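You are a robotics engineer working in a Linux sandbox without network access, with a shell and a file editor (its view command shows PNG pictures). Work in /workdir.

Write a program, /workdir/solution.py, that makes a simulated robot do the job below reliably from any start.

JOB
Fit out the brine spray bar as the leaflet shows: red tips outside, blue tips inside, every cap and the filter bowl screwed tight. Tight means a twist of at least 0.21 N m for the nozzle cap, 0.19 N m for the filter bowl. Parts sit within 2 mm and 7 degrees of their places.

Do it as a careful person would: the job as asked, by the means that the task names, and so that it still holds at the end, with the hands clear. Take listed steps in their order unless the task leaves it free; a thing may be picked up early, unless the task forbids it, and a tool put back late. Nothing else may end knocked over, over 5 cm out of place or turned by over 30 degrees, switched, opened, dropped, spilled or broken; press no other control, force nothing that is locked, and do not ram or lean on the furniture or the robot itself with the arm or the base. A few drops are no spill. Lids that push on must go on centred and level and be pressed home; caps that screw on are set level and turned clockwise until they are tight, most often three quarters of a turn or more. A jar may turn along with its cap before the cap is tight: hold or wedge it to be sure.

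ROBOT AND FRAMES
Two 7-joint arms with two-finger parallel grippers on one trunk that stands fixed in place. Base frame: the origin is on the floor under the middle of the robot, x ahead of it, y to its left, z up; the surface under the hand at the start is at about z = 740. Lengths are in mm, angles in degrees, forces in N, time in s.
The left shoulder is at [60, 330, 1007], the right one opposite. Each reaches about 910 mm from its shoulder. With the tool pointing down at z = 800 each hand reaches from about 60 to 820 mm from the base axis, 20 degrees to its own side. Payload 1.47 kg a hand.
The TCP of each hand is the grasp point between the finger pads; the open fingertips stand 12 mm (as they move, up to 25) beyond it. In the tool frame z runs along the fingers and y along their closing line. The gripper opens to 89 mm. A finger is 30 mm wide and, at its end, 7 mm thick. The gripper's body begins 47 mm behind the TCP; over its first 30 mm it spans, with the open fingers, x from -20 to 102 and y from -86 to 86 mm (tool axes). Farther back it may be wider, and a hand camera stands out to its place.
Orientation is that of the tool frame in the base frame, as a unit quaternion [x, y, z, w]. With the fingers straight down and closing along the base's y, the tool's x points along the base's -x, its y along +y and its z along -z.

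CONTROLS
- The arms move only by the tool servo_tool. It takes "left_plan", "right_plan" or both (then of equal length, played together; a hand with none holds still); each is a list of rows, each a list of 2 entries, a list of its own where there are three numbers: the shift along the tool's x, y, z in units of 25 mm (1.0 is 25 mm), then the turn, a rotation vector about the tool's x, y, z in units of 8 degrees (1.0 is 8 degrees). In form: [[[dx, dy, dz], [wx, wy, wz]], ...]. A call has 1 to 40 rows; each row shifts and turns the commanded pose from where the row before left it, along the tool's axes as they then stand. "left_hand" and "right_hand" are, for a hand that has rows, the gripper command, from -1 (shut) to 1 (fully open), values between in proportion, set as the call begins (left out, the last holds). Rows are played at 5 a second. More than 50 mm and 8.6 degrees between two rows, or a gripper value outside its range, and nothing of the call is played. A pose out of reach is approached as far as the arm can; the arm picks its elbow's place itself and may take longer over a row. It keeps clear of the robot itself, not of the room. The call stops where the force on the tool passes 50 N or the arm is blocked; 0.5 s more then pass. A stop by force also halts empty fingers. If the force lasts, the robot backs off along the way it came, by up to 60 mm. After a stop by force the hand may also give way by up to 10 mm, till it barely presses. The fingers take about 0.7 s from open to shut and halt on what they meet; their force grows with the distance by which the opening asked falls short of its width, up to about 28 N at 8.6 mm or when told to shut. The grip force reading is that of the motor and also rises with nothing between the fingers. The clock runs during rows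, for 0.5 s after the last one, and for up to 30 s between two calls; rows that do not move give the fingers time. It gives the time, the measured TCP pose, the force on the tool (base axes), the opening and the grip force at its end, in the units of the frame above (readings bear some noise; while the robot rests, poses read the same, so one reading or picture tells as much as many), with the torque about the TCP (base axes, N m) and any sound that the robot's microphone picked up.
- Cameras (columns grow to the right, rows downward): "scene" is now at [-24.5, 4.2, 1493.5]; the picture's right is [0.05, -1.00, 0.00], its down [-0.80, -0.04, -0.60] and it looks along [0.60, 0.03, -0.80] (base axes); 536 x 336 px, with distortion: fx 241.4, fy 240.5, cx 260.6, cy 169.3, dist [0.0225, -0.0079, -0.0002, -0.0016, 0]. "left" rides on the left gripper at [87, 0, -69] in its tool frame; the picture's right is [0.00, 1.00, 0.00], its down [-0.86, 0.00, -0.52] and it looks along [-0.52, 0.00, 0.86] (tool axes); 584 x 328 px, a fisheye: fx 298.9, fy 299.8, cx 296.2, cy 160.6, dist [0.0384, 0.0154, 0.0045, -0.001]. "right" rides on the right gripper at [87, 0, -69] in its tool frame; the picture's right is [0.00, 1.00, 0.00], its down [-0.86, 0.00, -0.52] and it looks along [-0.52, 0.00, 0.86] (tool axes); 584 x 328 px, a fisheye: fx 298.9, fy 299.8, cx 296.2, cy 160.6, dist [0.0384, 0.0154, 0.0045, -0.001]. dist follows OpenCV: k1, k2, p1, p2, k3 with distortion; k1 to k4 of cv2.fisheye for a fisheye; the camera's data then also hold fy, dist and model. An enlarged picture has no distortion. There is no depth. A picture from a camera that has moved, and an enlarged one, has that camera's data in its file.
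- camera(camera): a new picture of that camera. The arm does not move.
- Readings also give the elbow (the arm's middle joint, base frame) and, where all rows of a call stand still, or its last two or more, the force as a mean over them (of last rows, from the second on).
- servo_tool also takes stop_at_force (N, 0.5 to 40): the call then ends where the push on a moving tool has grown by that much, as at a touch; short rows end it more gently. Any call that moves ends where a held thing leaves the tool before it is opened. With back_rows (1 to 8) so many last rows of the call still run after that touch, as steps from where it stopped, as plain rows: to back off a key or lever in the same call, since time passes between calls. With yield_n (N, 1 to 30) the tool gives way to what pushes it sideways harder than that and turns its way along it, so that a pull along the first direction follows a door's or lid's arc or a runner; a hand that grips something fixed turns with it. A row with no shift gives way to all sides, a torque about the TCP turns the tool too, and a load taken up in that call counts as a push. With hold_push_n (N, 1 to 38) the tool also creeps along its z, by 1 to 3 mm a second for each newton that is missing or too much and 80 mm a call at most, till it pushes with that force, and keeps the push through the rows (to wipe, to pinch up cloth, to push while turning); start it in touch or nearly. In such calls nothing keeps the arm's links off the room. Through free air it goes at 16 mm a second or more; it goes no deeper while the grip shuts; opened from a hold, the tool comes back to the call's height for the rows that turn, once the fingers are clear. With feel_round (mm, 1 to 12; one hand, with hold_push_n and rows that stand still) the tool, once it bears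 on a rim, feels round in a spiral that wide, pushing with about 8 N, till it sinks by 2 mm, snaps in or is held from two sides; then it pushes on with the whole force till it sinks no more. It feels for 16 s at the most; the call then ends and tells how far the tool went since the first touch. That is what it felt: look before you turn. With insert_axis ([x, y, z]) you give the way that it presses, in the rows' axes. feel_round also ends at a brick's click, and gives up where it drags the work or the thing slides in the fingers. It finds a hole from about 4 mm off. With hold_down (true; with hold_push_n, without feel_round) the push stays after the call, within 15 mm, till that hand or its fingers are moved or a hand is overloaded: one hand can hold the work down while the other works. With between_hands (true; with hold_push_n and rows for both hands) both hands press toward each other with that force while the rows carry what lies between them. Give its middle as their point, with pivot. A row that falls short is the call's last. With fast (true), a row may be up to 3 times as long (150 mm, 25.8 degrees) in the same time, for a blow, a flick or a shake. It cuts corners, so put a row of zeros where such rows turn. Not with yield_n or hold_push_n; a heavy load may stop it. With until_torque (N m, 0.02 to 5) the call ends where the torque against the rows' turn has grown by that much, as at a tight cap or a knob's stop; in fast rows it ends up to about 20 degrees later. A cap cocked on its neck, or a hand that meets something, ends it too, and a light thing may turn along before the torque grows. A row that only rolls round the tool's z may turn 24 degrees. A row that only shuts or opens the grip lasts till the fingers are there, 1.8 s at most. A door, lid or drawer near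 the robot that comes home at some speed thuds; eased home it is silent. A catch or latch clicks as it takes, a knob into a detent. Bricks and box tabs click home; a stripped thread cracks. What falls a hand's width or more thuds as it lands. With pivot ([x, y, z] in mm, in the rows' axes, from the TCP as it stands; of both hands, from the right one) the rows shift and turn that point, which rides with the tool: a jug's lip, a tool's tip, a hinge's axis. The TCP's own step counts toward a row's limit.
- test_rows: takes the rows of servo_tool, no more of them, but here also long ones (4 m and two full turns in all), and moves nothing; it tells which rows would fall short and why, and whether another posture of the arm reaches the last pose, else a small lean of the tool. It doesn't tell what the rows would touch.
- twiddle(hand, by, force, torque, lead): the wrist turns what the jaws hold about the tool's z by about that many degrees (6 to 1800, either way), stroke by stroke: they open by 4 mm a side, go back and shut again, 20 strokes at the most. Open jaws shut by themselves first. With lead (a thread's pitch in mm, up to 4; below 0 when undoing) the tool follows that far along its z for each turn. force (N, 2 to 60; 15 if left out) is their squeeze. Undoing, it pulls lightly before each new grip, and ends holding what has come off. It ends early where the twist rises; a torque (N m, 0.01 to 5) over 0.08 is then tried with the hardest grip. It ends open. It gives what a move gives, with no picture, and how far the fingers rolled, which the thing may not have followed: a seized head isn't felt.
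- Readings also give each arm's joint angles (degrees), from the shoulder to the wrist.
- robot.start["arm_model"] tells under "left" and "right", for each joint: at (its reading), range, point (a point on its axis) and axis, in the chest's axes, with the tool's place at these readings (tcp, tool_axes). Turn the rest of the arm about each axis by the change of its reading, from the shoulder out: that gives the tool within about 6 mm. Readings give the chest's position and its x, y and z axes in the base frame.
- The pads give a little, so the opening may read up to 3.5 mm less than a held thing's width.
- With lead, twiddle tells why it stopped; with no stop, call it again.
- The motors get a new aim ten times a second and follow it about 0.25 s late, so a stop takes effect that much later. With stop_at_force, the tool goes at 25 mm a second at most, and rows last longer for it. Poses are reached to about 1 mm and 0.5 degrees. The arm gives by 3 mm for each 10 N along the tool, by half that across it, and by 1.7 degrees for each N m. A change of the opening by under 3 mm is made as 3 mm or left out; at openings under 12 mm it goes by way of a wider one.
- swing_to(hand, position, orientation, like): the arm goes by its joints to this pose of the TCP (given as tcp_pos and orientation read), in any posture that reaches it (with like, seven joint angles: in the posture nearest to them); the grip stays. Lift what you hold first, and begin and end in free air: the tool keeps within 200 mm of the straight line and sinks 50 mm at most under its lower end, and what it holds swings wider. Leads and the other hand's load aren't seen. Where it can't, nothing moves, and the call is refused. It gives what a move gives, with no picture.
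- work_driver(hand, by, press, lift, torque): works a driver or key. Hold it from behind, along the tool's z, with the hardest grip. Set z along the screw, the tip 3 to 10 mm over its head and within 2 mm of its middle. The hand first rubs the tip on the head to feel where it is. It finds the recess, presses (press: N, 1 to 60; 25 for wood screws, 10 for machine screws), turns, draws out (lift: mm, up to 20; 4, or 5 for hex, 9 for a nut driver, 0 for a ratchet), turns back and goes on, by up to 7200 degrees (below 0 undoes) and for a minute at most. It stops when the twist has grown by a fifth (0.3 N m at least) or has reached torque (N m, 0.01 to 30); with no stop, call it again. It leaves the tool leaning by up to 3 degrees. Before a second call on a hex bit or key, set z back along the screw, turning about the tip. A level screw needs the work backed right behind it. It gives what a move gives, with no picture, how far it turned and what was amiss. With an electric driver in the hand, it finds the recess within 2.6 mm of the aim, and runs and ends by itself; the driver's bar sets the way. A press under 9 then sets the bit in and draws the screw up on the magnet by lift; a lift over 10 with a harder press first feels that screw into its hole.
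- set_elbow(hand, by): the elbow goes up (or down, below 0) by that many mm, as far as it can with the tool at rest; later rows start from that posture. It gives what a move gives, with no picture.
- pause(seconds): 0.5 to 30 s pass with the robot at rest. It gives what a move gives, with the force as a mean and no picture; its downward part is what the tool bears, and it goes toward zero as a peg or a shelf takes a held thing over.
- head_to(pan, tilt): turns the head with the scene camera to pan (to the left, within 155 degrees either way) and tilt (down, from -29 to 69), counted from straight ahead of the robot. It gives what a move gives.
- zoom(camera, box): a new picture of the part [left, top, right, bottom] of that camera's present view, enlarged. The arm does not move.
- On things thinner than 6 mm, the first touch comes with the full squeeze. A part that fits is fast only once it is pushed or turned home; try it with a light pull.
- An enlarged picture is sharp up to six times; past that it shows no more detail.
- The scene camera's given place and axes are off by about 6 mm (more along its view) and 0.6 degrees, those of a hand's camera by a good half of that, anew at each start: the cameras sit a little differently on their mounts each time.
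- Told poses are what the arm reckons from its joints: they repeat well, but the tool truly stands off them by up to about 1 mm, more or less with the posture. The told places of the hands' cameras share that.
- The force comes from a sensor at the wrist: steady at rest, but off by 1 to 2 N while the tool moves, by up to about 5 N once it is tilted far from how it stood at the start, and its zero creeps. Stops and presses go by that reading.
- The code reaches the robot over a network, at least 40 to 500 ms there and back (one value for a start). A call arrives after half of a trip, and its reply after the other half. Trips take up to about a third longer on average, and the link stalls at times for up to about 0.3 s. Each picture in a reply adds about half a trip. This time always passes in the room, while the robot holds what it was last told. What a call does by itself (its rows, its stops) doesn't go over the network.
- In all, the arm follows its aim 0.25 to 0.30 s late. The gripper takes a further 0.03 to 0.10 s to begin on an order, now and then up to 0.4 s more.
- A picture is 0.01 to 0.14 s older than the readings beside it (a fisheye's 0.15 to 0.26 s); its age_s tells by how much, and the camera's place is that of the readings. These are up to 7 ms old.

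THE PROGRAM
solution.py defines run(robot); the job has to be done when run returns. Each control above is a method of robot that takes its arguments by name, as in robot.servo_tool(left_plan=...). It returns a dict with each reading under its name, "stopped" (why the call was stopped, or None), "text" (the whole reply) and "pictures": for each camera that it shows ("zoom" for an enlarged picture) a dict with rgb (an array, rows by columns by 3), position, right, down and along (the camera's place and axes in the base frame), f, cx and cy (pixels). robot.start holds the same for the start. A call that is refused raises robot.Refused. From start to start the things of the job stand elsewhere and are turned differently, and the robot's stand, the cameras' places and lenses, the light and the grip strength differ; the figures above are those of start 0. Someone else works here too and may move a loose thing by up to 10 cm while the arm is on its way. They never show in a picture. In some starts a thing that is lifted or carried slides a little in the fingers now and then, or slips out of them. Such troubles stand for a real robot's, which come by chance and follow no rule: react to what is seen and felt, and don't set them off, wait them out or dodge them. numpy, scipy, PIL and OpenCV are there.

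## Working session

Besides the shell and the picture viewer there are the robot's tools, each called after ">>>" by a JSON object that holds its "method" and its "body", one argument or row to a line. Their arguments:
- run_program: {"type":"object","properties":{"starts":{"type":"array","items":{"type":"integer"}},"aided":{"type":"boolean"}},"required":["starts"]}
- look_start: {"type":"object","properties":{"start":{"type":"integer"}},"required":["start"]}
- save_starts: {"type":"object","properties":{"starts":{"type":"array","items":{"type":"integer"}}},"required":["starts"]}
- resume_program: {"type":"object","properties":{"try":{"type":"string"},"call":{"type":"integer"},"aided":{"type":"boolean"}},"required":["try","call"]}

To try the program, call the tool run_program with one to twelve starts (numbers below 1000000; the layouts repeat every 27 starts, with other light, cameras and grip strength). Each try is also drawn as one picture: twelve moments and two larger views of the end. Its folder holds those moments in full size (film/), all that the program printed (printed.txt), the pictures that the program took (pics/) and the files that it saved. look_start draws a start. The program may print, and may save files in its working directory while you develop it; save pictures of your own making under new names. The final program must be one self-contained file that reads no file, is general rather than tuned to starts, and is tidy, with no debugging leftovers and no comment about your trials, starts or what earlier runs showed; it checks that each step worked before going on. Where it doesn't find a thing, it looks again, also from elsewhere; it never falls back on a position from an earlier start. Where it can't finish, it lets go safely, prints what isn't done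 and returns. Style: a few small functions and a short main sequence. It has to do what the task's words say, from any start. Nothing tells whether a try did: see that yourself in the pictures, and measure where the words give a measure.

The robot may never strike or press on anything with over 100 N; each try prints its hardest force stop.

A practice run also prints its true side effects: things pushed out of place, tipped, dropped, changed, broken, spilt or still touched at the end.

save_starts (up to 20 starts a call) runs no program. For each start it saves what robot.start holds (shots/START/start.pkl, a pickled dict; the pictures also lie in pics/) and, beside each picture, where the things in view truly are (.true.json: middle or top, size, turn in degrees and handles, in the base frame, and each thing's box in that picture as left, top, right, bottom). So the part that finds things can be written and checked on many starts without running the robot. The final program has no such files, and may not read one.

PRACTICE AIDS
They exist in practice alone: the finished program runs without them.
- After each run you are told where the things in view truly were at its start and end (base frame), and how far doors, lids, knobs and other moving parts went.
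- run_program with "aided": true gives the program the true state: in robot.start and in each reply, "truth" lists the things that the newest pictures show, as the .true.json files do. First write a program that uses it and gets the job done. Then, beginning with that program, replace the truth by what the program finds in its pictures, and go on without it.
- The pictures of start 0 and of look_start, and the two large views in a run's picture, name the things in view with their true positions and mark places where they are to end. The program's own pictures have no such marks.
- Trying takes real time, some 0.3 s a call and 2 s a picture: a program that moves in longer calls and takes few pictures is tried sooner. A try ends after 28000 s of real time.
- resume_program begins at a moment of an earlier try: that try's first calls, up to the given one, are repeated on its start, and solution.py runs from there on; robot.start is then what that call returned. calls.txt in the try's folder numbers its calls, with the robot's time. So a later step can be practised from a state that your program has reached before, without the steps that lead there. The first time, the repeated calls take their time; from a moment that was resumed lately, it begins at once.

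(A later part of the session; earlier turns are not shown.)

```bash
cd /workdir; cat dev/s5_job.py; cat dev/tail.py dev/x6.py
```

```text
# ---------------------------------------------------------------- finding things

def survey(bench, middle, yaw, number):
    """Wide views from four stations along a line; each number gives other viewpoints."""
    views = []
    for along in (-340, -115, 115, 340):
        point = middle + heading(yaw) * along * (1, 0.8, 1.2)[number % 3]
        hand = min(bench.hands, key=lambda hand: apart(hand.shoulder, point))
        azimuth = hand.azimuth(point)
        station = raised(hand.shoulder + heading(azimuth) * np.clip(apart(hand.shoulder, point), 300, 630), HIGH)
        bench.travel(hand, np.append(station, [azimuth + 180 + hand.sign * (90, 0, 140, -90)[number % 4], 0, 0]))
        hand.grip(0)
        views.append(hand.look())
    return views


def find_bar(bench):
    views = []
    for number, (distance, aside) in enumerate(((560, 0), (560, 25), (560, -25), (400, 0), (700, 0))):
        middle = raised(distance * heading(bench.ahead + aside), TABLE)
        views += survey(bench, middle, bench.ahead + aside - 90, number + 2)
        bench.bar = place_fixture(views, BAR, BAR_MARKS, middle, 600, np.arange(0, 360, 3))
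        if bench.bar:
            return
    raise Trouble('the spray bar was not found')


def take_stock(bench, look=True):
    """Finds the leaflet, the block and the loose parts."""
    middle = bench.bar.world([150, 0, 0])
    if look:
        bench.views = bench.views[-4:] + survey(bench, middle, bench.bar.yaw, bench.surveys)
        bench.surveys += 1
    views, across = bench.views[-4:], bearing(middle) - 90 + np.arange(-60, 61, 3)
    bench.leaflet = place_fixture(views, LEAFLET, LEAFLET_MARKS, middle, 450, across) or bench.leaflet
    bench.block = place_fixture(views, BLOCK, BLOCK_MARKS, middle, 450, np.arange(0, 180, 3)) or bench.block
    for view in views:
        bench.notice(view)


def search(bench, kind, place):
    """Goes over the table closely, outward from a place on the bar, until a part of a kind shows."""
    points = bench.bar.world(list(product(range(-200, 551, 150), (55, -70, -200), [0])))
    for point in sorted(points, key=lambda point: apart(point, bench.bar.world([place or 0, -70, 0]))):
        if any(part.kind is kind for part in bench.loose):
            return
        hand = min(bench.hands, key=lambda hand: apart(hand.shoulder, point))
        yaw = min(hand.yaws(point, bench.bar.yaw), key=lambda yaw: abs(wrapped(yaw - bench.bar.yaw - 180 * bench.surveys)))
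        bench.travel(hand, np.append(point + 150 * UP, [yaw, 0, 0]))
        bench.notice(hand.look(point, 115))


def sight_landmarks(bench, hand, marks):
    """Views landmarks from all sides and two heights."""
    sightings, count = [], max(3, 7 // len(marks))
    hand.grip(45)
    for number, mark in enumerate(marks):
        top, yaws = mark.at(mark.kind.length), hand.azimuth(mark.middle) + np.linspace(55, 305, count)
        for yaw in sorted(yaws, key=lambda yaw: abs(yaw - hand.aim[3])):
            aside, height = ((0, 36), (40, 80), (0, 36), (0, 36), (-40, 80))[len(sightings) % 5]
            pose = np.append(top + UP * height + heading(yaw + 90) * aside, [yaw, 0, 0])
            if hand.strain(pose) + crowding(bench.columns(), pose, (45,)) < 8:
                bench.travel(hand, pose)
                hand.feel(pose)
                view = hand.look(top, 32)
                found = find_landmark(view, mark)
                if found.score > 0.6:
                    sightings.append((view, number, found, mark.middle[2]))
    return sightings


def calibrate(bench, hand):
    """Finds how a hand's camera sits, and where the nozzles in its reach are. Failing those, it looks at a part."""
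    def in_reach(point):
        return apart(point, hand.shoulder) < 710

    places = [x for x in NOZZLES if in_reach(bench.bar.world([x, 0, 0]))]
    parts = sorted((p for p in bench.loose if p.tilt < 1 and p.kind.rights and in_reach(p.middle)),
                   key=lambda part: apart(part.middle, hand.shoulder))
    marks = [Part(BORE, bench.bar.world([x, 0, RIM]), UP) for x in places] or parts[:1]
    hand.mount[:], hand.seats = 0, {}
    if marks:
        found = adjust(hand.mount, sight_landmarks(bench, hand, marks))
        hand.seats = {x: raised(found[number], TABLE) for number, x in enumerate(places) if number in found}


def get_ready(bench):
    """Finds everything on the table, and measures the cameras and the bar."""
    find_bar(bench)
    for _ in range(3):
        take_stock(bench)
        if bench.leaflet and bench.block:
            break
    for hand in bench.hands[::-1]:
        calibrate(bench, hand)
    seats = [seat for hand in bench.hands for seat in hand.seats.items()]
    if len(dict(seats)) < 3:
        raise Trouble('the nozzles were not found')
    direction, origin = np.polyfit(*zip(*seats), 1)
    bench.bar, bench.loose = Fixture(BAR, origin, bearing(direction)), []
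    take_stock(bench, look=False)
    return True


def look_at(bench, hand, pose, part):
    """Looks at a part again from over a pose."""
    bench.travel(hand, np.append(pose[:4], [0, np.clip(pose[5], -15, 25)]))
    bench.notice(hand.look(part.middle, 115))
    near = [other for other in bench.loose if other.kind is part.kind and apart(other.middle, part.middle) < 15 + part.kind.radius]
    if not near:
        raise Trouble(f'the {part.kind.name} is no longer where it was')
    return min(near, key=lambda other: apart(other.middle, part.middle))


# ---------------------------------------------------------------- handling parts

def lift(hand):
    """Draws the held part straight up. What is caught is let go."""
    if hand.feel(shifted(hand.aim, 30 * UP), force=15):
        name = hand.held.kind.name
        let_go(hand, hand.width + 10)
        raise Trouble(f'the {name} is caught')


def let_go(hand, width):
    hand.held = None
    hand.grip(width)
    hand.move(shifted(hand.aim, 25 * UP), step=10)


def take(bench, grasp):
    """Picks up a part, checking just before the fingers shut that it is between them."""
    hand, kind = grasp.hand, grasp.part.kind
    hand.grip(grasp.widths[0])
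    bench.travel(hand, grasp.pose)
    bench.loose.remove(grasp.part)
    bench.misses.append(grasp.pose)
    along_fingers = spun(grasp.pose[4] * heading(grasp.pose[3])) @ UP
    if any(hand.feel(shifted(grasp.pose, height * along_fingers)) for height in (40, 4)):
        raise Trouble(f'the fingers met something on the way to the {kind.name}')
    view = hand.look(grasp.part.middle, 15 + kind.length * 0.6)
    part = refine(view, grasp.part, (2, 2, 0.1), (0.2, 0.2, 5), spans=(4, 2, 1, 0.5))
    if part.score < 0.6 and likeness(view, part, view.evidence(kind.colour)) < 0.2:
        if not grasp.blind:
            raise Trouble(f'the {kind.name} is not between the fingers')
        part = grasp.part
    by_size = refine(view, part, (1, 1, 1), (0.1, 0.1, 0.1), spans=(0.8, 0.5))
    if by_size.score > 0.85 and part.tilt < 1 and kind is not BOWL:
        hand.mount[:3] += (part.middle - by_size.middle) @ view.frame()[1]
    hand.settle(shifted(grasp.pose, part.middle - grasp.part.middle))
    hand.grip(0)
    if not grasp.widths[1] - 3.5 < hand.width < grasp.widths[0] - 2:
        let_go(hand, grasp.widths[0])
        raise Trouble(f'the fingers did not shut on the {kind.name}')
    hand.hold(part)
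    if abs(hand.held.axis[1]) < 0.5:
        hand.held.middle[1], hand.held.axis = 0, unit(hand.held.axis * [1, 0, 1])
    columns, hull = bench.columns(), hand.carried(hand.pose).hull()
    escapes = [distance * direction for distance in (0, 3, 6, 10) for direction in heading(np.arange(0, 360, 30))]
    escape = max(escapes, key=lambda shift: min(clearance(columns, hull + shift), 2))
    hand.feel(shifted(hand.aim, escape + 2 * UP), 2)
    lift(hand)
    bench.misses.pop()


def drag(bench, grasp, goal):
    """Presses lightly on a part with the shut fingers and draws it over the table."""
    hand, part, shift = grasp.hand, grasp.part, goal.spot - grasp.part.middle
    hand.grip(0)
    bench.travel(hand, grasp.pose)
    bench.loose.remove(part)
    bench.misses.append(grasp.pose)
    if hand.feel(shifted(grasp.pose, UP * (6 + part.kind.radius / 3))):
        raise Trouble(f'the fingers met something on the way to the {part.kind.name}')
    if hand.feel(shifted(grasp.pose, -2 * UP), 1, 3):
        hand.feel(shifted(hand.aim, -UP), 1, 6)
        hand.feel(shifted(hand.aim, shift), 3, 12)
    hand.move(shifted(hand.aim, 25 * UP), step=10)
    hand.grip(45)
    look_at(bench, hand, shifted(grasp.pose, shift), replace(part, middle=goal.spot))


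def examine_load(hand):
    """Measures how the part sits in the fingers. It may have slid along them or swung between them."""
    def merit(fit):
        change = np.linalg.norm(fit.middle - part.middle) / 25 + 0.1 * (fit.axis @ part.axis < 0.999)
        return fit.score + 2 * likeness(view, fit, view.evidence(fit.kind.colour)) - change

    axes, part = tool_axes(hand.pose), hand.carried(hand.pose)
    view = hand.look(part.middle, 15 + part.kind.length * 0.6)
    found = refine(view, part, (1, 1, 0.05), (1, 0.1, 0.1), axes)
    if found.score < 0.75 or np.linalg.norm(found.middle - part.middle) > 1.2:
        guesses = [replace(part, middle=part.middle - slid * UP) for slid in (0, 4, 8, 12)]
        found = max((refine(view, guess, (1.5, 0.5, 3), (1, sway, 1), axes, (span, 2, 1, 0.5, 0.5))
                     for guess in guesses for sway, span in ((0.5, 3), (20, 6))), key=merit)
    if found.score > 0.55:
        hand.hold(found)


def hover(bench, hand, widths, goal):
    """Carries the held part to over a goal. Gives the pose that has it there."""
    for last in (False, True):
        cost, pose = setting(hand, hand.held, widths, goal, bench.columns())
        if cost == np.inf:
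            raise Trouble(f'there is no room to set the {hand.held.kind.name} down')
        bench.travel(hand, pose)
        if last:
            return pose
        examine_load(hand)


def set_down(bench, hand, widths, goal):
    """Puts the held part on the table."""
    pose = hover(bench, hand, widths, goal)
    bench.notice(hand.look(goal.spot, 115))
    if gaps(bench.columns(), goal.spot[None]).min() < 22:
        raise Trouble(f'something is in the way of the {hand.held.kind.name}')
    if not hand.feel(shifted(pose, 6 * UP)):
        hand.feel(shifted(pose, -4 * UP), 1.5)
    part = hand.carried(hand.pose)
    let_go(hand, widths[0])
    bench.loose.append(part)
    look_at(bench, hand, pose, part)


def put_away(bench, hand):
    """Lowers whatever a hand still holds onto a free spot, as upright as it can."""
    width, lean, columns = round(hand.width) + 12, np.clip(righting(hand.held), -30, 30), bench.columns()
    poses = [np.array([*spot + 35 * UP, yaw, 0, lean])
             for spot, _ in bench.free_spots()[:60] for yaw in hand.yaws(spot, 0)[::6]]
    pose = min(poses, key=lambda pose: hand.strain(pose) + crowding(columns, pose, (width,)))
    bench.travel(hand, pose)
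    hand.feel(shifted(pose, -12 * UP), 2.5)
    let_go(hand, width)


def insert(bench, hand, widths, goal):
    """Puts the held part into its place on the bar, feeling round for it if it catches."""
    kind = hand.held.kind
    for _ in range(3):
        pose = hover(bench, hand, widths, goal)
        over, deep_enough = shifted(pose, UP * (kind.mouth + 3 - kind.seat)), pose[2] + (kind.mouth - kind.seat) / 2
        if not (hand.feel(shifted(over, 4 * UP)) or hand.settle(over)):
            if hand.feel(shifted(pose, -2 * UP), 1.5, 6) and (kind is not BOWL or hand.pose[2] > pose[2] + 1.2):
                hand.move(hold_push_n=8, feel_round=3, insert_axis=list(-tool_axes(hand.pose)[2]))
            if hand.pose[2] < deep_enough:
                return let_go(hand, widths[0])
        lift(hand)
    raise Trouble(f'the {kind.name} does not go into its place')


def inspect(bench, hand, kind, place, height):
    """Checks that a part sits in its place with its foot at a height, from a second side if need be."""
    def seen(part):
        alike = likeness(view, part, view.evidence(kind.colour))
        return alike > 0.25 and alike + part.score > 1

    expected, lowest = standing(kind, bench.seat(hand, place) + UP * height), 0 if kind.pitch else TABLE + kind.mouth - 1
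    for last in (False, True):
        view = hand.look(expected.middle, 20 + kind.length * 0.6)
        found = refine(view, expected, (0.4, 0.4, 3), (4, 4, 4), lowest=lowest)
        if seen(found) and found.tilt < 5.5 and abs(found.middle[2] - expected.middle[2]) < 1.5 + kind.pitch:
            return
        if not last:
            yaw = min(hand.azimuth(expected.middle) + np.array([120, 240]), key=lambda yaw: -abs(yaw - hand.aim[3]))
            bench.travel(hand, np.append(expected.at(kind.length + 35), [yaw, 0, 0]))
    found = refine(view, expected, (2, 2, 4), (12, 12, 12), spans=(8, 4, 2, 1, 0.5, 0.5), lowest=lowest)
    if seen(found) and not any(apart(part.middle, found.middle) < 10 for part in bench.fitted if part.kind is kind):
        bench.loose.append(found)
    raise Trouble(f'the {kind.name} does not sit in its place')


def screw(bench, kind, place):
    """Turns a cap or the bowl clockwise, stroke by stroke, until it is tight."""
    def grasp(hand, wrist, turned):
        part = standing(kind, bench.seat(hand, place) + UP * max(kind.seat - kind.pitch * turned / 360, kind.home))
        return grasp_at(hand, part, hand.azimuth(part.middle) + wrist, (0, 0), kind.screw_hold, 0, 5)

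    def stroke(start, end, turned, turn, limit):
        """Turns the wrist with the fingers shut, until the twist reaches a limit at most. Gives the twist."""
        hand.go(grasp(hand, start, turned).pose)
        zero = hand.twist
        hand.grip(0)
        stopped = hand.move(grasp(hand, end, turned + start - end).pose, turn=turn, rest=0, until_torque=limit)
        twist = limit if stopped else hand.twist - zero
        hand.grip(first.widths[0])
        return twist

    hand = min(bench.hands, key=lambda hand: hand.strain(grasp(hand, 180, 0).pose) + 2 * hand.parked + 9 * (not hand.seats))
    first = grasp(hand, 310, 0)
    hand.grip(first.widths[0])
    bench.travel(hand, first.pose)
    if hand.feel(first.pose):
        raise Trouble(f'the fingers met something on the way to the {kind.name}')
    for turned in range(0, 2600, 260):
        if stroke(310, 50, turned, 7.5, 0.17) >= 0.17 and all(stroke(200, 160, turned + 130, 3, 0.33) > 0.225 for _ in range(2)):
            hand.move(shifted(hand.aim, 32 * UP), step=10)
            inspect(bench, hand, kind, place, kind.home)
            return True
    raise Trouble(f'the {kind.name} does not get tight')


# ---------------------------------------------------------------- the job

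# The bowl is stood up on the table (no place) before the screen is fitted, which would be in the way of that.
STEPS = ([(STRAINER, x) for x in NOZZLES] + [(RED_TIP, x) for x in NOZZLES[::3]] + [(BLUE_TIP, x) for x in NOZZLES[1:3]]
         + [(CAP, x) for x in NOZZLES] + [(BOWL, None), (SCREEN, HEAD), (BOWL, HEAD)])


def choose_move(bench, parts, place):
    """The grasp and goal for the first of some parts that can be taken.

    Failing that, a neighbour is moved out of the way, or a part is drawn into the open.
    """
    neighbours = [other for other in bench.loose if any(0 < apart(other.middle, part.middle) < 70 for part in parts)]
    moves = chain((choose_grasp(bench, part, place) for part in parts),
                  (choose_grasp(bench, other, None) for other in neighbours),
                  (choose_drag(bench, part) for part in parts if not part.aloft))
    for move in filter(None, moves):
        return move
    raise Trouble(f'no way was found to take the {parts[0].kind.name}')


def advance(bench, kind, place):
    """Takes a part of a kind one move nearer to its place. Tells whether it is there."""
    search(bench, kind, place)
    parts = sorted((part for part in bench.loose if part.kind is kind),
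                   key=lambda part: (not part.aloft, part.score < 0.6, part.middle @ heading(bench.bar.yaw)))
    if not parts:
        raise Trouble(f'no {kind.name} was found')
    if place is None and parts[0].tilt < 1:
        return True
    grasp, goal = choose_move(bench, parts, place)
    if not grasp.part.aloft:
        grasp.hand.grip(grasp.widths[0] + 20)
        part = look_at(bench, grasp.hand, grasp.pose, grasp.part)
        grasp, goal = choose_move(bench, [part], place if part.kind is kind else None)
    if grasp.held is None:
        return drag(bench, grasp, goal)
    take(bench, grasp)
    if goal.place is None:
        return set_down(bench, grasp.hand, grasp.widths, goal)
    try:
        insert(bench, grasp.hand, grasp.widths, goal)
    except Trouble:
        if grasp.hand.held:
            raise
        print(f'The {kind.name} left the fingers early; looking whether it fell into its place.')
    inspect(bench, grasp.hand, kind, place, kind.home if kind is STRAINER else kind.seat)
    return True


def persist(bench, step, *arguments):
    """Repeats a step until it tells that it is done. After a mishap the hands are emptied and the table is viewed anew."""
    mishap = None
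    for _ in range(12):
        try:
            if mishap:
                for hand in bench.hands:
                    if hand.held:
                        put_away(bench, hand)
                if bench.bar:
                    take_stock(bench)
            mishap = None
            if step(bench, *arguments):
                return
        except (Trouble, bench.robot.Refused) as trouble:
            print(f'Trying again: {trouble}.')
            mishap = trouble
    raise Trouble(mishap or 'the part does not come to rest as it is put down')


def fit(bench, kind, place):
    persist(bench, advance, kind, place)
    if place is not None:
        bench.fitted.append(standing(kind, bench.bar.world([place, 0, kind.home])))
        if kind.pitch:
            persist(bench, screw, kind, place)


def clear_hands(bench):
    for hand in bench.hands:
        try:
            if hand.held:
                put_away(bench, hand)
            bench.park(hand)
        except (Trouble, bench.robot.Refused) as trouble:
            print(f'The {hand.side} hand is not clear: {trouble}.')


def run(robot):
    bench, done = Bench(robot), 0
    try:
        persist(bench, get_ready)
        for done, (kind, place) in enumerate(STEPS):
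            fit(bench, kind, place)
    except (Trouble, robot.Refused) as trouble:
        print(f'Stopped: {trouble}. Not done:', ', '.join(kind.name for kind, place in STEPS[done:] if place is not None))
    clear_hands(bench)

# ======== development tracing
import functools, pickle, time, traceback, sys
np.set_printoptions(suppress=True, linewidth=250, precision=1)
_out = None; _depth = [0]; _state = dict(calls=0, time=0, pic=None)
def _fmt(x):
    if isinstance(x, Part): return f'<{x.kind.name} {x.middle.round(2).tolist()} t{x.tilt:.1f} b{bearing(x.axis):.0f} s{x.score:.2f}>'
    if isinstance(x, Kind): return x.name
    if isinstance(x, Hand): return x.side
    if isinstance(x, Grasp): return f'G[{x.hand.side} {x.pose} rel{x.pose[3]-x.hand.azimuth(x.pose):.0f} {x.widths} held{x.held.middle if x.held else None} c{getattr(x, "total", 0):.0f}]'
    if isinstance(x, Goal): return f'Goal[{x.spot[:2]} {x.place} {x.tilt}]'
    if isinstance(x, Fixture): return f'F[{x.origin[:2]} {x.yaw:.1f}]'
    if isinstance(x, View): return f'V{getattr(x, "n", "")}'
    if isinstance(x, Bench): return ''
    if isinstance(x, (list, tuple)): return '(' + ', '.join(_fmt(y) for y in x) + ')' if len(x) < 16 else f'[{len(x)}]'
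    if isinstance(x, np.ndarray): return str(x) if x.size < 13 else 'arr'
    if isinstance(x, (float, np.floating)): return f'{x:.2f}'
    return str(x)
def note(*a):
    _out.write(f'{_state["calls"]:4d} {_state["time"]:6.0f} ' + '  ' * _depth[0] + ' '.join(str(x) for x in a) + '\n'); _out.flush()
def _trace(name, args=True, head=False, after=None, owner=None, only=None):
    f = getattr(owner, name) if owner else globals()[name]
    @functools.wraps(f)
    def g(*a, **k):
        if only and sys._getframe(1).f_code.co_name not in only: return f(*a, **k)
        s = name + ' ' + (' '.join(_fmt(x) for x in (a if args is True else [a[i] for i in args or ()])))
        if head: note('>', s); _depth[0] += 1
        t = time.process_time()
        try: r = f(*a, **k)
        except Exception as e:
            _depth[0] -= head; note('!', name, repr(e)); raise
        _depth[0] -= head
        if not head or r is not None or after: note('<' + name if head else s, '->', _fmt(r), after(a) if after else '', f'({time.process_time()-t:.1f}s)' if time.process_time() - t > 1 and not head else '')
        return r
    setattr(owner, name, g) if owner else globals().__setitem__(name, g)
class _Robot:
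    def __init__(s, r): s.r, s.start, s.Refused = r, r.start, r.Refused
    def __getattr__(s, n):
        def call(**k):
            _state['calls'] += 1
            r = getattr(s.r, n)(**k); _state['time'] = r.get('time_s', _state['time']); _state['last'] = r if 'left_force' in r else _state.get('last', s.start)
            if n == 'test_rows' and 'fall short' in r['text']: note('test_rows:', r['text'][:200].replace('\n', ' '))
            snd = [l for l in r['text'].split('\n') if 'sound' in l.lower() or 'microphone' in l.lower()]
            if 'feel_round' in k: note('  ROUND', ' '.join(l for l in r['text'].split('\n') if not l.startswith(('left', 'right', 'time', 'chest', 'head')))[:300], r.get('left_tcp_pos' if 'left_plan' in k else 'right_tcp_pos'))
            elif r.get('stopped') or snd: note('  stopped:', (r.get('stopped') or '')[8:75], snd or '')
            return r
        return call
_vi = View.__init__
def _view_init(s, *a, **k):
    _vi(s, *a, **k); s.n = _state['calls']; _views[s.n] = (s.mount.copy(), np.array(s.hidden), s.told[0])
View.__init__ = _view_init; _views = {}
def _hs(a):
    h = a[0]; r = _state['last']
    return f'at {h.pose} w{h.width} F{r.get(h.side+"_force")} Tz{h.twist} q{r.get(h.side+"_joint angles")[4:]} e{r.get(h.side+"_elbow")[2]:.0f}'
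for n in 'fit get_ready drag take insert set_down screw calibrate take_stock find_bar look_at put_away'.split():
    if n in globals(): _trace(n, head=True, after=(lambda a: f'{a[1].mount.round(2).tolist()} {a[1].seats}') if n == 'calibrate' else (lambda a: '\n      '.join([''] + [_fmt(p) for p in a[0].loose])) if n == 'take_stock' else None)
_trace('choose_grasp', (1, 2), after=lambda a: dump(0) or ''); _trace('choose_drag', (1,)); _trace('unfold', (), owner=Hand, after=lambda a: _hs(a)); _trace('inspect', (1, 2, 3, 4)); _trace('place_fixture', ()); _trace('find_landmark', (0,)); _trace('detect', (0,))
_trace('refine', (0, 1), only=('take', 'examine_load', 'inspect')); _trace('likeness', (), only=('take',)); _trace('examine_load', (), after=lambda a: _fmt(a[0].held) + str(a[0].held.axis.round(3).tolist()))
_trace('feel', (1,), owner=Hand, after=_hs, only=('insert', 'set_down', 'screw', 'drag')); _trace('grip', (1,), owner=Hand, after=lambda a: f'w{a[0].width} gf{_state["last"][a[0].side+"_grip_force"]}', only=('take',))
_trace('settle', (1,), owner=Hand, after=_hs); _trace('move', (), owner=Hand, after=_hs, only=('stroke',))
_go = Hand.go
def _go2(s, *p):
    a = s.aim
    try: _go(s, *p)
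    except Trouble: note('GO from', a, 'to', p[-1], _hs([s]), _state['last']['text'][:300].replace('\n', ' ')); raise
Hand.go = _go2
_re = Hand.raise_elbow
def _re2(s):
    n = _state['calls']; b = _hs([s]).split(' q')[1]; _re(s)
    if _state['calls'] > n: note('elbow', b, '->', _hs([s]))
Hand.raise_elbow = _re2
_run, _bi = run, Bench.__init__
def _bench_init(s, r): _bi(s, r); _state['bench'] = s
Bench.__init__ = _bench_init
_print = print
def print(*a): note('PRINT', *a); 'drop ' in str(a) or 'does not sit' in str(a) and _dropping or 'early' in str(a) or _print(_state['calls'], ' '.join(map(str, a)).replace('Trying again: the', '').replace('Trying again:', '')[:60])
_dropping = False
def dump(name):
    b = _state['bench']; d = dict(b.__dict__, robot=None, hands=[dict(h.__dict__, robot=None) for h in b.hands], views=[v.n for v in b.views])
    def plain(x):
        if isinstance(x, Part): return ('Part', x.kind.name, x.middle, x.axis)
        if isinstance(x, Fixture): return ('Fixture', x.boxes, x.origin, x.yaw)
        if isinstance(x, list): return [plain(y) for y in x]
        if isinstance(x, dict): return {k: plain(v) for k, v in x.items()}
        return x
    _dumps[_state['calls']] = plain(d); pickle.dump((_dumps, _views), open('state.pkl', 'wb'))
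_dumps = {}
_fit = fit
def fit(*a): dump(0); return _fit(*a)
def run(robot):
    global _out
    _out = open('log.txt', 'w')
    try: (globals().get('experiment') or _run)(_Robot(robot))
    except Exception: note(traceback.format_exc()); _print(traceback.format_exc()[-130:])
    if "bench" in _state: dump(0)
# drop test: opens the fingers part of the way to the goal
_hover, _rng, _dropped = hover, None, set()
_dropping = True
LEANS, DROP_STEPS = (0, 0, 25, 45), (1, 3, 4, 7, 9, 11, 12, 13)
def hover(bench, hand, widths, goal):
    global _rng
    _rng = _rng or np.random.default_rng(int(abs(bench.bar.origin[1]) * 1000))
    step = len(bench.fitted)
    if step in DROP_STEPS and (step, hand.held.kind.name) not in _dropped:
        _dropped.add((step, hand.held.kind.name))
        cost, pose = setting(hand, hand.held, widths, goal, bench.columns())
        if pose is not None:
            way = bench.way(hand, hand.aim, pose); route = hand.route(way, 10, 3); mid = route[int(len(route) * _rng.uniform(0, 0.999))].copy()
            hand.go(way[0]); hand.go(*way[1:-1][:0], mid)
            if mid[2] > 850:
                mid[5] += _rng.choice(LEANS) * (hand.held.kind is not BOWL)
                if hand.strain(mid) < np.inf and mid[5] < 64: hand.go(mid)
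            note('DROP', _fmt(hand.carried(hand.pose)), 'bar', ((hand.carried(hand.pose).middle - bench.bar.origin) @ spun(bench.bar.yaw * UP))[:2])
            name, hand.held = hand.held.kind.name, None; hand.grip(hand.width + 12)
            bench.robot.pause(seconds=1)
            raise Trouble(f'drop {name}')
    return _hover(bench, hand, widths, goal)
```

```bash
cd /workdir; cat dev/lg; ls runs | tail -30; grep -n "GO from" runs/030_start*/log.txt | cut -c1-420
```

```text
#!/bin/bash
# lg run from to [exclude regex]
awk -v a=$2 -v b=$3 '$1>=a && $1<=b && $1 ~ /^[0-9]+$/' runs/$1/log.txt | grep -Ev "${4:-zzzz}" | sed 's/  */ /g; s/\[ /[/g' | cut -c1-${W:-190}
023_start10
023_start11
023_start4
023_start6
023_start8
023_start9
024_start6
025_start12
025_start13
025_start14
025_start16
025_start19
025_start4
025_start6
025_start9
026_start10
026_start11
026_start15
026_start17
026_start18
026_start8
027_start15
028_start0
029_start0
030_start10
030_start11
030_start15
030_start17
030_start18
030_start8
runs/030_start11/log.txt:418: 528   1029     GO from [615.6 153.8 882.9 201.2   0.    0.1] to [648.1 379.4 882.9 280.    0.    0. ] at [647.7 379.3 883.6 280.    0.1   0.1] w0.0 F[-0.5, -0.1, 0.6] Tz0.02 q[19.1, 60.6, 83.2] e1234 time_s: 1028.9 left_tcp_pos: [647.7, 379.3, 883.6] left_orientation: [0.643, 0.766, 0.001, 0.0] left_force: [-0.5, -0.1, 0.6] left_mean force: [-0.47, 0.42, 0.66] left_torque: [-0.01, -0.08,
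runs/030_start11/log.txt:1035:1412   2903     GO from [637.  325.4 798.4 150.    0.   -0.1] to [637.  325.4 917.  150.    0.   -0.1] at [637.2 325.1 917.  150.1   0.1  -0.2] w14.8 F[0.0, 0.6, 1.2] Tz0.02 q[-17.1, 64.0, -18.4] e1248 time_s: 2902.7 left_tcp_pos: [637.2, 325.1, 917.0] left_orientation: [0.966, -0.258, -0.002, 0.0] left_force: [0.0, 0.6, 1.2] left_mean force: [-0.99, 0.35, 1.74] left_torque: [-0.12, -0.0
runs/030_start15/log.txt:931:1319   2759     GO from [ 387.9 -167.3  885.1  139.4    0.    56. ] to [ 594.5 -228.4  883.8   70.    -0.   -34. ] at [ 586.4 -223.9  883.6   72.8    0.1  -32.1] w0.0 F[-2.4, -0.3, 0.3] Tz-0.24 q[46.2, 45.4, 76.5] e1280 time_s: 2758.9 left_tcp_pos: [206.4, 626.7, 1048.5] left_orientation: [0.849, 0.528, 0.0, 0.002] left_force: [0.0, 0.0, 0.0] left_torque: [-0.04, -0.01, 0.02] left_width: 
runs/030_start18/log.txt:561: 766   1368     GO from [663.7  78.  882.5 219.9   0.   -0. ] to [612.5 -79.7 882.5 202.8   0.   -0.1] at [643.3  -0.8 882.6 211.6   0.1  -0.1] w32.0 F[-0.4, 0.0, 0.1] Tz0.0 q[-79.6, 97.3, 87.6] e1072 time_s: 1367.5 left_tcp_pos: [643.3, -0.8, 882.6] left_orientation: [0.962, 0.272, -0.001, 0.001] left_force: [-0.4, 0.0, 0.1] left_torque: [0.01, -0.06, 0.0] left_width: 32.0 left_grip_forc
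runs/030_start18/log.txt:703: 989   1804     GO from [ 600.1  191.7 1050.4   75.6    0.     0. ] to [ 599.8   11.7 1050.    59.5    0.     0. ] at [ 600.7   22.6 1050.8   60.3   -0.     0.2] w0.0 F[-0.5, -0.2, -0.1] Tz0.0 q[-61.3, 106.7, -66.6] e1163 time_s: 1803.9 left_tcp_pos: [600.7, 22.6, 1050.8] left_orientation: [-0.502, 0.865, -0.001, -0.001] left_force: [-0.5, -0.2, -0.1] left_torque: [0.06, -0.07, 0.0] left_
runs/030_start18/log.txt:708: 994   1811     GO from [ 600.1  191.7 1050.    75.8    0.     0. ] to [ 599.8   11.7 1050.    59.5    0.     0. ] at [ 600.8   22.4 1050.9   60.4   -0.2    0.3] w0.0 F[-0.6, -0.3, -0.5] Tz0.0 q[-61.1, 106.3, -66.2] e1164 time_s: 1811.2 left_tcp_pos: [600.8, 22.4, 1050.9] left_orientation: [-0.503, 0.864, -0.003, -0.001] left_force: [-0.6, -0.3, -0.5] left_torque: [0.06, -0.08, 0.0] left_
runs/030_start18/log.txt:969:1362   2445     GO from [ 395.4 -445.1  811.3   39.9    0.1  -30.2] to [ 426.4 -270.3  809.9   70.     0.    48. ] at [ 425.6 -269.5  817.5   70.1   -0.1   16.7] w0.0 F[-1.2, -0.7, 0.7] Tz0.06 q[-19.8, 48.9, 140.5] e1297 time_s: 2445.3 left_tcp_pos: [269.1, 585.1, 1049.7] left_orientation: [0.083, 0.997, 0.001, -0.002] left_force: [-0.8, -0.4, 0.3] left_torque: [0.09, -0.12, -0.01] left_w
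runs/030_start18/log.txt:1094:1547   2810     GO from [ 600.1  191.7 1050.   165.6   -0.1    0. ] to [ 599.8   11.7 1050.   149.5    0.     0. ] at [ 601.3   21.9 1050.   150.3    0.2    0.1] w0.0 F[-0.3, -0.6, -0.8] Tz-0.02 q[-61.0, 106.3, 23.5] e1163 time_s: 2810.5 left_tcp_pos: [601.3, 21.9, 1050.0] left_orientation: [0.967, -0.256, 0.0, 0.002] left_force: [-0.3, -0.6, -0.8] left_torque: [0.09, -0.04, -0.02] left_
runs/030_start18/log.txt:1123:1586   2886     GO from [685.1 268.6 812.8 342.2   0.  -39.9] to [547.2 250.7 809.2 290.   -0.   50.2] at [584.2 254.1 820.1 304.2   0.2  -3.5] w0.0 F[-0.1, -0.5, -0.4] Tz-0.01 q[-18.3, 41.9, 144.1] e1253 time_s: 2885.7 left_tcp_pos: [584.2, 254.1, 820.1] left_orientation: [0.468, 0.883, -0.013, 0.028] left_force: [-0.1, -0.5, -0.4] left_torque: [0.09, -0.03, -0.01] left_width: 0.0 left_
runs/030_start18/log.txt:1380:2126   3973     GO from [ 600.1  191.7 1050.   305.6    0.     0. ] to [ 599.8   11.7 1050.   289.5    0.     0. ] at [ 602.7   23.1 1049.5  290.8    0.    -0.3] w0.0 F[0.0, -0.6, -1.0] Tz0.0 q[-64.9, 108.0, 164.8] e1157 time_s: 3973.0 left_tcp_pos: [602.7, 23.1, 1049.5] left_orientation: [0.568, 0.823, -0.001, 0.002] left_force: [0.0, -0.6, -1.0] left_torque: [0.13, -0.02, 0.0] left_wid
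runs/030_start8/log.txt:80: 107    248     GO from [ 646.3   50.6 1069.9   30.    -0.3   -0.1] to [ 699.5   25.3 1069.9  210.     1.4   -0.1] at [ 642.1   52.4 1069.2  135.     0.8    0.1] w14.8 F[0.2, 0.3, -0.1] Tz0.0 q[0.4, 102.8, -19.6] e1165 time_s: 247.7 left_tcp_pos: [642.1, 52.4, 1069.2] left_orientation: [0.924, -0.383, -0.002, 0.007] left_force: [0.2, 0.3, -0.1] left_torque: [-0.04, 0.02, 0.0] left_width: 14
runs/030_start8/log.txt:143: 188    437   GO from [ 819.7  145.5 1054.1  180.     0.1   29.9] to [ 699.7  -55.4 1050.    88.9    0.     0. ] at [ 702.3   39.5 1051.9  124.1    0.2   11.9] w26.5 F[0.2, 0.4, -0.4] Tz-0.01 q[-6.4, 94.2, -30.6] e1123 time_s: 436.8 left_tcp_pos: [702.3, 39.5, 1051.9] left_orientation: [0.879, -0.466, 0.091, 0.05] left_force: [0.2, 0.4, -0.4] left_torque: [-0.07, 0.02, -0.01] left_width: 2
runs/030_start8/log.txt:226: 264    541     GO from [ 739.2  195.9 1052.4  290.6    0.   -15. ] to [ 804.   171.4 1051.9  170.     0.    12. ] at [ 706.9  200.6 1051.   262.3    0.2   -8.4] w0.0 F[0.2, 0.7, -0.3] Tz0.0 q[7.6, 105.5, 92.8] e1125 time_s: 540.6 left_tcp_pos: [706.9, 200.6, 1051.0] left_orientation: [0.751, 0.656, -0.054, 0.05] left_force: [0.2, 0.7, -0.3] left_torque: [-0.11, 0.03, 0.0] left_width: 0.0 
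runs/030_start8/log.txt:638: 683   1095     GO from [ 738.   199.9 1052.4  289.2    0.   -15. ] to [ 795.9  181.9 1051.9  140.     0.    12. ] at [ 703.2  205.5 1051.2  257.2    0.2   -9.1] w0.0 F[0.4, 0.3, 0.7] Tz-0.02 q[-2.2, 102.5, 89.3] e1147 time_s: 1095.1 left_tcp_pos: [703.2, 205.5, 1051.2] left_orientation: [0.779, 0.622, -0.061, 0.051] left_force: [0.4, 0.3, 0.7] left_torque: [-0.04, 0.04, -0.02] left_width:
runs/030_start8/log.txt:716: 755   1186     GO from [ 737.   197.7 1052.4  288.4    0.   -15. ] to [ 795.7  182.2 1051.9  140.     0.    12. ] at [ 708.2  203.  1051.1  264.    -0.   -10.6] w0.0 F[0.3, -0.2, 0.5] Tz-0.03 q[10.0, 103.7, 93.6] e1134 time_s: 1185.5 left_tcp_pos: [708.2, 203.0, 1051.1] left_orientation: [0.74, 0.666, -0.069, 0.062] left_force: [0.3, -0.2, 0.5] left_torque: [0.04, 0.04, -0.03] left_width:
runs/030_start8/log.txt:755: 790   1253     GO from [ 260.5  591.7 1048.7  142.5    0.     0. ] to [ 809.5  184.4 1051.2  283.8    0.   -15. ] at [ 726.9  246.8 1050.7  275.2    0.2  -14.3] w46.8 F[-0.1, -0.3, 0.5] Tz-0.01 q[9.6, 100.8, 100.9] e1133 time_s: 1252.8 left_tcp_pos: [726.9, 246.8, 1050.7] left_orientation: [0.669, 0.733, -0.083, 0.093] left_force: [-0.1, -0.3, 0.5] left_torque: [0.05, -0.02, -0.01] left_w
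runs/030_start8/log.txt:832: 861   1339     GO from [ 737.6  199.2 1052.4  289.1    0.   -14.9] to [ 795.8  182.4 1051.9  140.     0.    12. ] at [ 711.8  203.  1051.7  267.6   -0.   -11. ] w0.0 F[0.2, -0.4, 0.6] Tz-0.02 q[8.0, 102.2, 97.5] e1138 time_s: 1339.3 left_tcp_pos: [711.8, 203.0, 1051.7] left_orientation: [0.718, 0.689, -0.069, 0.066] left_force: [0.2, -0.4, 0.6] left_torque: [0.06, 0.02, -0.02] left_width:
runs/030_start8/log.txt:865: 889   1395     GO from [ 258.3  589.5 1050.   232.6    0.     0. ] to [ 807.1  187.6 1051.2  288.3    0.   -15. ] at [ 740.5  237.8 1050.2  286.1    0.4  -14.2] w47.3 F[0.2, -0.2, 0.8] Tz-0.01 q[6.8, 96.0, 112.4] e1138 time_s: 1395.0 left_tcp_pos: [740.5, 237.8, 1050.2] left_orientation: [0.597, 0.793, -0.072, 0.101] left_force: [0.2, -0.2, 0.8] left_torque: [0.05, 0.03, -0.01] left_width
runs/030_start8/log.txt:893: 912   1447     GO from [ 261.6  592.7 1050.   352.2    0.     0. ] to [ 804.1  184.5 1051.2  282.9    0.   -15. ] at [ 737.1  210.6 1050.   284.     0.1  -14.9] w46.8 F[0.0, -0.5, 0.6] Tz-0.01 q[8.3, 98.4, 112.6] e1123 time_s: 1446.6 left_tcp_pos: [737.1, 210.6, 1050.0] left_orientation: [0.61, 0.781, -0.079, 0.103] left_force: [0.0, -0.5, 0.6] left_torque: [0.09, 0.02, -0.01] left_width:
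runs/030_start8/log.txt:924: 939   1507     GO from [ 261.   591.7 1050.4  142.7   -0.2    0. ] to [ 804.1  184.5 1051.2  282.9    0.   -15. ] at [ 720.   272.6 1050.6  269.8    0.4  -13.5] w46.8 F[-0.1, -0.5, 0.5] Tz0.0 q[0.6, 98.9, 95.3] e1153 time_s: 1507.1 left_tcp_pos: [720.0, 272.6, 1050.6] left_orientation: [0.704, 0.701, -0.081, 0.085] left_force: [-0.1, -0.5, 0.5] left_torque: [0.08, 0.0, 0.0] left_width: 46
runs/030_start8/log.txt:1002:1011   1594     GO from [ 736.5  199.6 1052.5  287.6    0.   -14.8] to [ 795.9  182.2 1051.9  140.     0.    12. ] at [ 704.5  204.7 1051.5  258.     0.3   -9.4] w0.0 F[0.0, 0.1, 0.0] Tz0.0 q[0.1, 104.6, 89.5] e1134 time_s: 1593.7 left_tcp_pos: [704.5, 204.7, 1051.5] left_orientation: [0.775, 0.627, -0.062, 0.054] left_force: [0.0, 0.1, 0.0] left_torque: [-0.02, 0.0, 0.0] left_width: 0.0 
runs/030_start8/log.txt:1080:1083   1683     GO from [ 735.1  201.9 1053.1  285.8    0.1  -15. ] to [ 795.9  182.4 1051.9  140.     0.    12. ] at [ 703.6  206.3 1052.2  256.4    0.4   -9.7] w0.0 F[0.4, -0.3, 0.3] Tz-0.01 q[1.0, 103.5, 87.8] e1142 time_s: 1683.0 left_tcp_pos: [703.6, 206.3, 1052.2] left_orientation: [0.783, 0.616, -0.064, 0.055] left_force: [0.4, -0.3, 0.3] left_torque: [0.04, 0.06, -0.01] left_width
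runs/030_start8/log.txt:1111:1109   1738     GO from [ 261.   591.7 1050.   352.5    0.     0. ] to [ 804.3  184.1 1051.2  287.5    0.   -15. ] at [ 743.1  221.6 1049.4  289.6    0.2  -14.4] w47.3 F[0.0, 0.1, 0.4] Tz0.0 q[11.2, 95.2, 116.3] e1136 time_s: 1738.3 left_tcp_pos: [743.1, 221.6, 1049.4] left_orientation: [0.572, 0.811, -0.071, 0.103] left_force: [0.0, 0.1, 0.4] left_torque: [-0.01, -0.01, 0.0] left_width: 
```

```bash
cd /workdir; cat dev/lib.py; cat dev/t8.py; cat /tmp/a.py
```

```text
import sys,pickle,glob,json,time
sys.path.insert(0,'/workdir'); sys.path.insert(0,'/workdir/dev')
from montage import montage
for _f in sorted(glob.glob('/workdir/dev/s[0-9]_*.py')): exec(compile(open(_f).read(),_f,'exec'))
np.set_printoptions(suppress=True,linewidth=200,precision=2)
def bgr(v,g=.7): return (255*(v.rgb[:,:,::-1]/255)**g).astype(np.uint8).copy()
def draw_part(im,v,p,col=(255,0,255)):
    pts,n=outline(v,p)
    for u in v.project(pts): cv2.circle(im,tuple(np.rint(u*16).astype(int)),14,col,-1,cv2.LINE_AA,4)
def draw_fix(im,v,f,col=(0,0,255)):
    for c in f.world(corners(f.boxes)):
        u=(np.clip(v.project(c),-3000,3000)*16).astype(np.int32); cv2.polylines(im,[cv2.convexHull(u)],True,col,1,cv2.LINE_AA,4)
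def load_pic(png):
    p=json.load(open(png[:-4]+'.json')); p['rgb']=cv2.imread(png)[:,:,::-1].copy(); return p
def zooms(run):
    log=pickle.load(open(run+'/log.pkl','rb'))
    return [dict(r['pictures']['zoom'],tag=r.get('tag'),rd=r.get('readings'),truth=r.get('truth')) for n,k,r in log if n=='zoom']
_x3=np.load('/workdir/dev/x3.npy')[6:].reshape(8,6)
_g=[(2.92,-.04,-.65),(4.07,.2,-1.63),(1.47,-.24,-.27),(1.49,-.05,-.79),(1.46,.35,-.97),(2.11,.91,-.74),(3.77,.1,-1.5),(2.88,.17,-.67)]
MOUNT={}
for _i,_k in enumerate([(s,h) for s in(0,7,11,5) for h in('left','right')]):
    MOUNT[_k]=_x3[_i].copy(); MOUNT[_k][:3]+=np.array(_g[_i])@np.array([[0,-.856,-.517],[1,0,0],[0,-.517,.856]])
NAMES={'tip strainer':STRAINER,'red spray tip':RED_TIP,'blue spray tip':BLUE_TIP,'nozzle cap':CAP,'filter screen':SCREEN,'filter bowl':BOWL}
KN={k.name:k for k in KINDS}
def unplain(x):
    if isinstance(x,tuple) and x and isinstance(x[0],str) and x[0]=='Part': return Part(KN[x[1]],x[2],x[3])
    if isinstance(x,tuple) and x and isinstance(x[0],str) and x[0]=='Fixture': return Fixture(BAR if len(x[1])>15 else BLOCK if len(x[1])==1 else LEAFLET,*x[2:])
    if isinstance(x,list): return [unplain(y) for y in x]
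    if isinstance(x,dict): return {k:unplain(v) for k,v in x.items()}
    return x
class Run:
    def __init__(s,name):
        s.dir=sorted(glob.glob(f'/workdir/runs/{name}'))[-1]; s.start=int(s.dir.split('start')[1]); d,s.vs=pickle.load(open(s.dir+'/state.pkl','rb')); s.dumps={k:unplain(v) for k,v in d.items()}; s.last=s.dumps[max(s.dumps)]
    def state(s,n): return s.dumps[max([k for k in s.dumps if k<=n] or [min(s.dumps)])]
    def view(s,n,final=True):
        p=load_pic(sorted(glob.glob(f'{s.dir}/pics/*_zoom.png'),key=lambda f:int(f.split('/')[-1].split('_')[0]))[sorted(s.vs).index(n)]); m,hid,*pos=s.vs[n]
        if pos: p['position']=pos[0]
        if final and not m.any():
            calls=open(s.dir+'/log.txt').read(); side=0 if np.linalg.norm(np.array(p['position'][:2])-[60,330])<np.linalg.norm(np.array(p['position'][:2])-[60,-330]) else 1
            m=s.last['hands'][side]['mount']
        v=View(p,m,hid); v.n=n; return v
    def solids(s,n):
        b=s.state(n); return [box for t in (b['bar'],b['block'],b['leaflet']) if t for box in t.world(corners(t.boxes))]+[p.hull() for p in b['fitted']]
import sys; sys.path.insert(0,'dev')
from lib import *
from truths import things
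class FV:
    def evidence(s,c): return np.ones((4,4),np.float32)
    def project(s,p): return np.ones(p.shape[:-1]+(2,))
class FR:
    Refused=KeyError
    def __init__(s,n): s.start=pickle.load(open(f'/workdir/shots/{n}/start.pkl','rb'))
    def test_rows(s,**k): return {'text':''}
def bench_of(n):
    b=Bench(FR(n)); T=things(n)+[dict(name='strainer block',centre=[0,0,0],yaw=0)]; blk=[t for t in T if t['name']=='strainer block'][0]; yaw=blk['yaw']; c=raised(blk['centre'],TABLE)
    if heading(yaw+90)@c<0: yaw+=180
    b.block=Fixture(BLOCK,c,yaw); b.bar=Fixture(BAR,c+110*heading(yaw+90),yaw); b.leaflet=Fixture(LEAFLET,b.bar.world([140,135+60*(n in (13,16)),0]),yaw); b.views=[FV()]
    for t in T:
        if t['name'] in NAMES:
            k=NAMES[t['name']]; tl=np.radians(t['tilt']); b.loose.append(Part(k,np.array(t['centre']),heading(t['yaw']+BOWL_TURN)*np.sin(tl)+UP*np.cos(tl)))
    for h in b.hands:
        h.mount[:]=.01; h.seats={x:b.bar.world([x,0,0]) for x in NOZZLES if apart(b.bar.world([x,0,0]),h.shoulder)<710}; h.parked=True
    b.park=lambda h: setattr(h,'parked',True)
    return b
def restore(r,n):
    s=r.state(n); b=Bench(FR(r.start%27))
    for k in 'bar block leaflet loose fitted'.split(): setattr(b,k,s[k])
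    b.views=[FV()]; b.misses=list(s.get('misses',[]))
    for h,d in zip(b.hands,s['hands']):
        for k in 'mount seats pose aim width joints parked held'.split(): setattr(h,k,d[k])
    b.park=lambda h: setattr(h,'parked',True)
    return b
BOWL_TURN=0
if __name__=='__main__':
  for n in map(int,sys.argv[1:]):
    b=bench_of(n)
    if not b.block.origin[0]: print(n,'no block'); continue
    out=[]; t0=time.time()
    for kind,place in STEPS:
        ps=[p for p in b.loose if p.kind is kind]
        if not ps: continue
        part=min(ps,key=lambda p:p.middle@heading(b.bar.yaw)); s=kind.name[:2]
        for _ in range(4):
            if place is None and part.tilt<1: break
            try: g,goal=choose_grasp(b,part,place)
            except TypeError:
                s+='!NO'+str(((part.middle-b.bar.origin)@spun(b.bar.yaw*UP))[:2].round()); break
            if g.pose[4:].any() or abs(g.held.middle[0])>1: s+=f'(r{g.pose[4]:.0f}l{g.pose[5]:.0f},x{g.held.middle[0]:.0f})'
            if g.total>12: s+=f'[{g.total:.0f}]'
            if goal.place is not None: break
            pose=setting(g.hand,g.held,g.widths,goal,b.columns(without=part))[1]; b.loose.remove(part); part=g.held.moved(tool_axes(pose),pose[:3])
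            if part.tilt<45: part=standing(kind,raised(part.at(0),TABLE))
            else: part=Part(kind,raised(part.middle,TABLE+kind.lying[0]),heading(bearing(part.axis))*np.cos(np.radians(kind.lying[1]))+UP*np.sin(np.radians(kind.lying[1])))
            b.loose.append(part); s+='>' if part.tilt<1 else '_'
        out.append(s)
        if place is not None: b.loose.remove(part); b.fitted.append(standing(kind,b.bar.world([place,0,kind.home])))
    print(n,' '.join(out),f'{time.time()-t0:.0f}s',flush=True)
import sys,re; sys.path.insert(0,'dev')
from t8 import *
ims=[]
for st in (11,15,17,18):
    r=Run(f'030_start{st}'); L=open(r.dir+'/log.txt').read().split('\n'); seen=set()
    for l in L:
        m=re.search(r'^ *(\d+).*(look_at -> |refine V\d+ <.*> -> )<(cap|blue tip|red tip) \[([^\]]*)\] t(9\d|8\d)\S* b(\S+) s(\S+)>',l)
        if m and m[1] not in seen:
            n=int(m[1]); seen.add(m[1]); k=KN[m[3]]; mid=np.array(eval(m[4])); 
            if mid[2]>765: continue
            v=r.view(n); p=Part(k,mid,heading(float(m[6]))*np.cos(np.radians(k.lying[1]))+UP*np.sin(np.radians(k.lying[1])))
            u=v.project(mid); h=int(k.radius*2*v.scale(mid)); im=cv2.resize(cv2.getRectSubPix(bgr(v),(2*h,2*h),tuple(map(float,u))),(150,150),interpolation=cv2.INTER_CUBIC)
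            a=(v.project(p.at(k.length+8))-u)*75/h+75; cv2.arrowedLine(im,(75,75),tuple(int(x) for x in a),(255,0,255),1,cv2.LINE_AA)
            cv2.putText(im,f'{st}:{n} {m[2][0]} {m[7]}',(2,12),0,.45,(0,0,255),1); ims.append(im)
print(len(ims)); ims=ims[:72]; ims+= [ims[0]*0]*(-len(ims)%9)
cv2.imwrite('v/a.png',np.vstack([np.hstack(ims[i:i+9]) for i in range(0,len(ims),9)]))
```

```bash
cd /workdir; W=260 dev/lg 030_start11 515 530; echo; W=260 dev/lg 030_start11 1405 1414; ls runs/030_start18; sed -n '760,768p' runs/030_start18/calls.txt | cut -c1-300
```

```text
 519 1016 refine V519 <red tip [607.27, 150.47, 746.7] t96.0 b21 s0.92> -> <red tip [606.4, 150.06, 746.71] t96.0 b22 s0.98> 
 519 1016 refine V519 <red tip [606.4, 150.06, 746.71] t96.0 b22 s0.98> -> <red tip [606.74, 150.2, 747.07] t96.0 b22 s0.99> 
 523 1020 settle [615.7 153.7 767.3 201.3 0. 0. ] -> None at [615.5 154. 768. 201. 0. 0.2] w27.3 F[-0.2, 0.2, 1.0] Tz0.01 q[10.9, 43.4, 31.7] e1210 
 524 1021 grip 0 -> None w14.8 gf27.6 
 526 1024 > set_down left (27, 12) Goal[[649.8 369.6] None 90]
 528 1029 stopped: in row 15 (left hand): the held thing left the tool; the commanded 
 528 1029 GO from [615.6 153.8 882.9 201.2 0. 0.1] to [648.1 379.4 882.9 280. 0. 0. ] at [647.7 379.3 883.6 280. 0.1 0.1] w0.0 F[-0.5, -0.1, 0.6] Tz0.02 q[19.1, 60.6, 83.2] e1234 time_s: 1028.9 left_tcp_pos: [647.7, 379.3, 883.6] left_orientation: [0.643, 0.76
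 528 1029 ! set_down Trouble('the red tip slipped out of the fingers')
 528 1029 PRINT Trying again: the red tip slipped out of the fingers.
 528 1029 > take_stock 

1408 2896 settle [637.1 325.3 766.3 150. 0. 0. ] -> None at [636.7 325.6 766.8 150.1 0.1 -0.2] w64.7 F[-0.5, 0.5, 1.2] Tz0.04 q[-26.9, 46.3, -12.3] e1201 
1409 2898 grip 0 -> None w54.1 gf28.1 
1411 2901 > insert left (65, 53) Goal[[549.4 169.4] 0 0.0]
1412 2903 stopped: in row 5 (left hand): the held thing left the tool; the commanded p 
1412 2903 GO from [637. 325.4 798.4 150. 0. -0.1] to [637. 325.4 917. 150. 0. -0.1] at [637.2 325.1 917. 150.1 0.1 -0.2] w14.8 F[0.0, 0.6, 1.2] Tz0.02 q[-17.1, 64.0, -18.4] e1248 time_s: 2902.7 left_tcp_pos: [637.2, 325.1, 917.0] left_orientation: [0.966, -0.2
1412 2903 ! insert Trouble('the filter bowl slipped out of the fingers')
1412 2903 PRINT The filter bowl left the fingers early; looking whether it fell into its place.
1413 2903 refine V1413 <filter bowl [549.4, 169.38, 834.5] t0.0 b0 s0.00> -> <filter bowl [549.34, 169.47, 834.29] t1.8 b-25 s0.44> 
calls.txt
film
film.png
log.txt
pics
printed.txt
solution.py
state.pkl
760 1359.0 s servo_tool
761 1359.8 s servo_tool
762 1361.3 s servo_tool
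763 1362.3 s servo_tool
764 1364.4 s servo_tool
765 1365.8 s servo_tool
766 1367.5 s servo_tool
767 1372.9 s servo_tool
768 1374.9 s set_elbow
```

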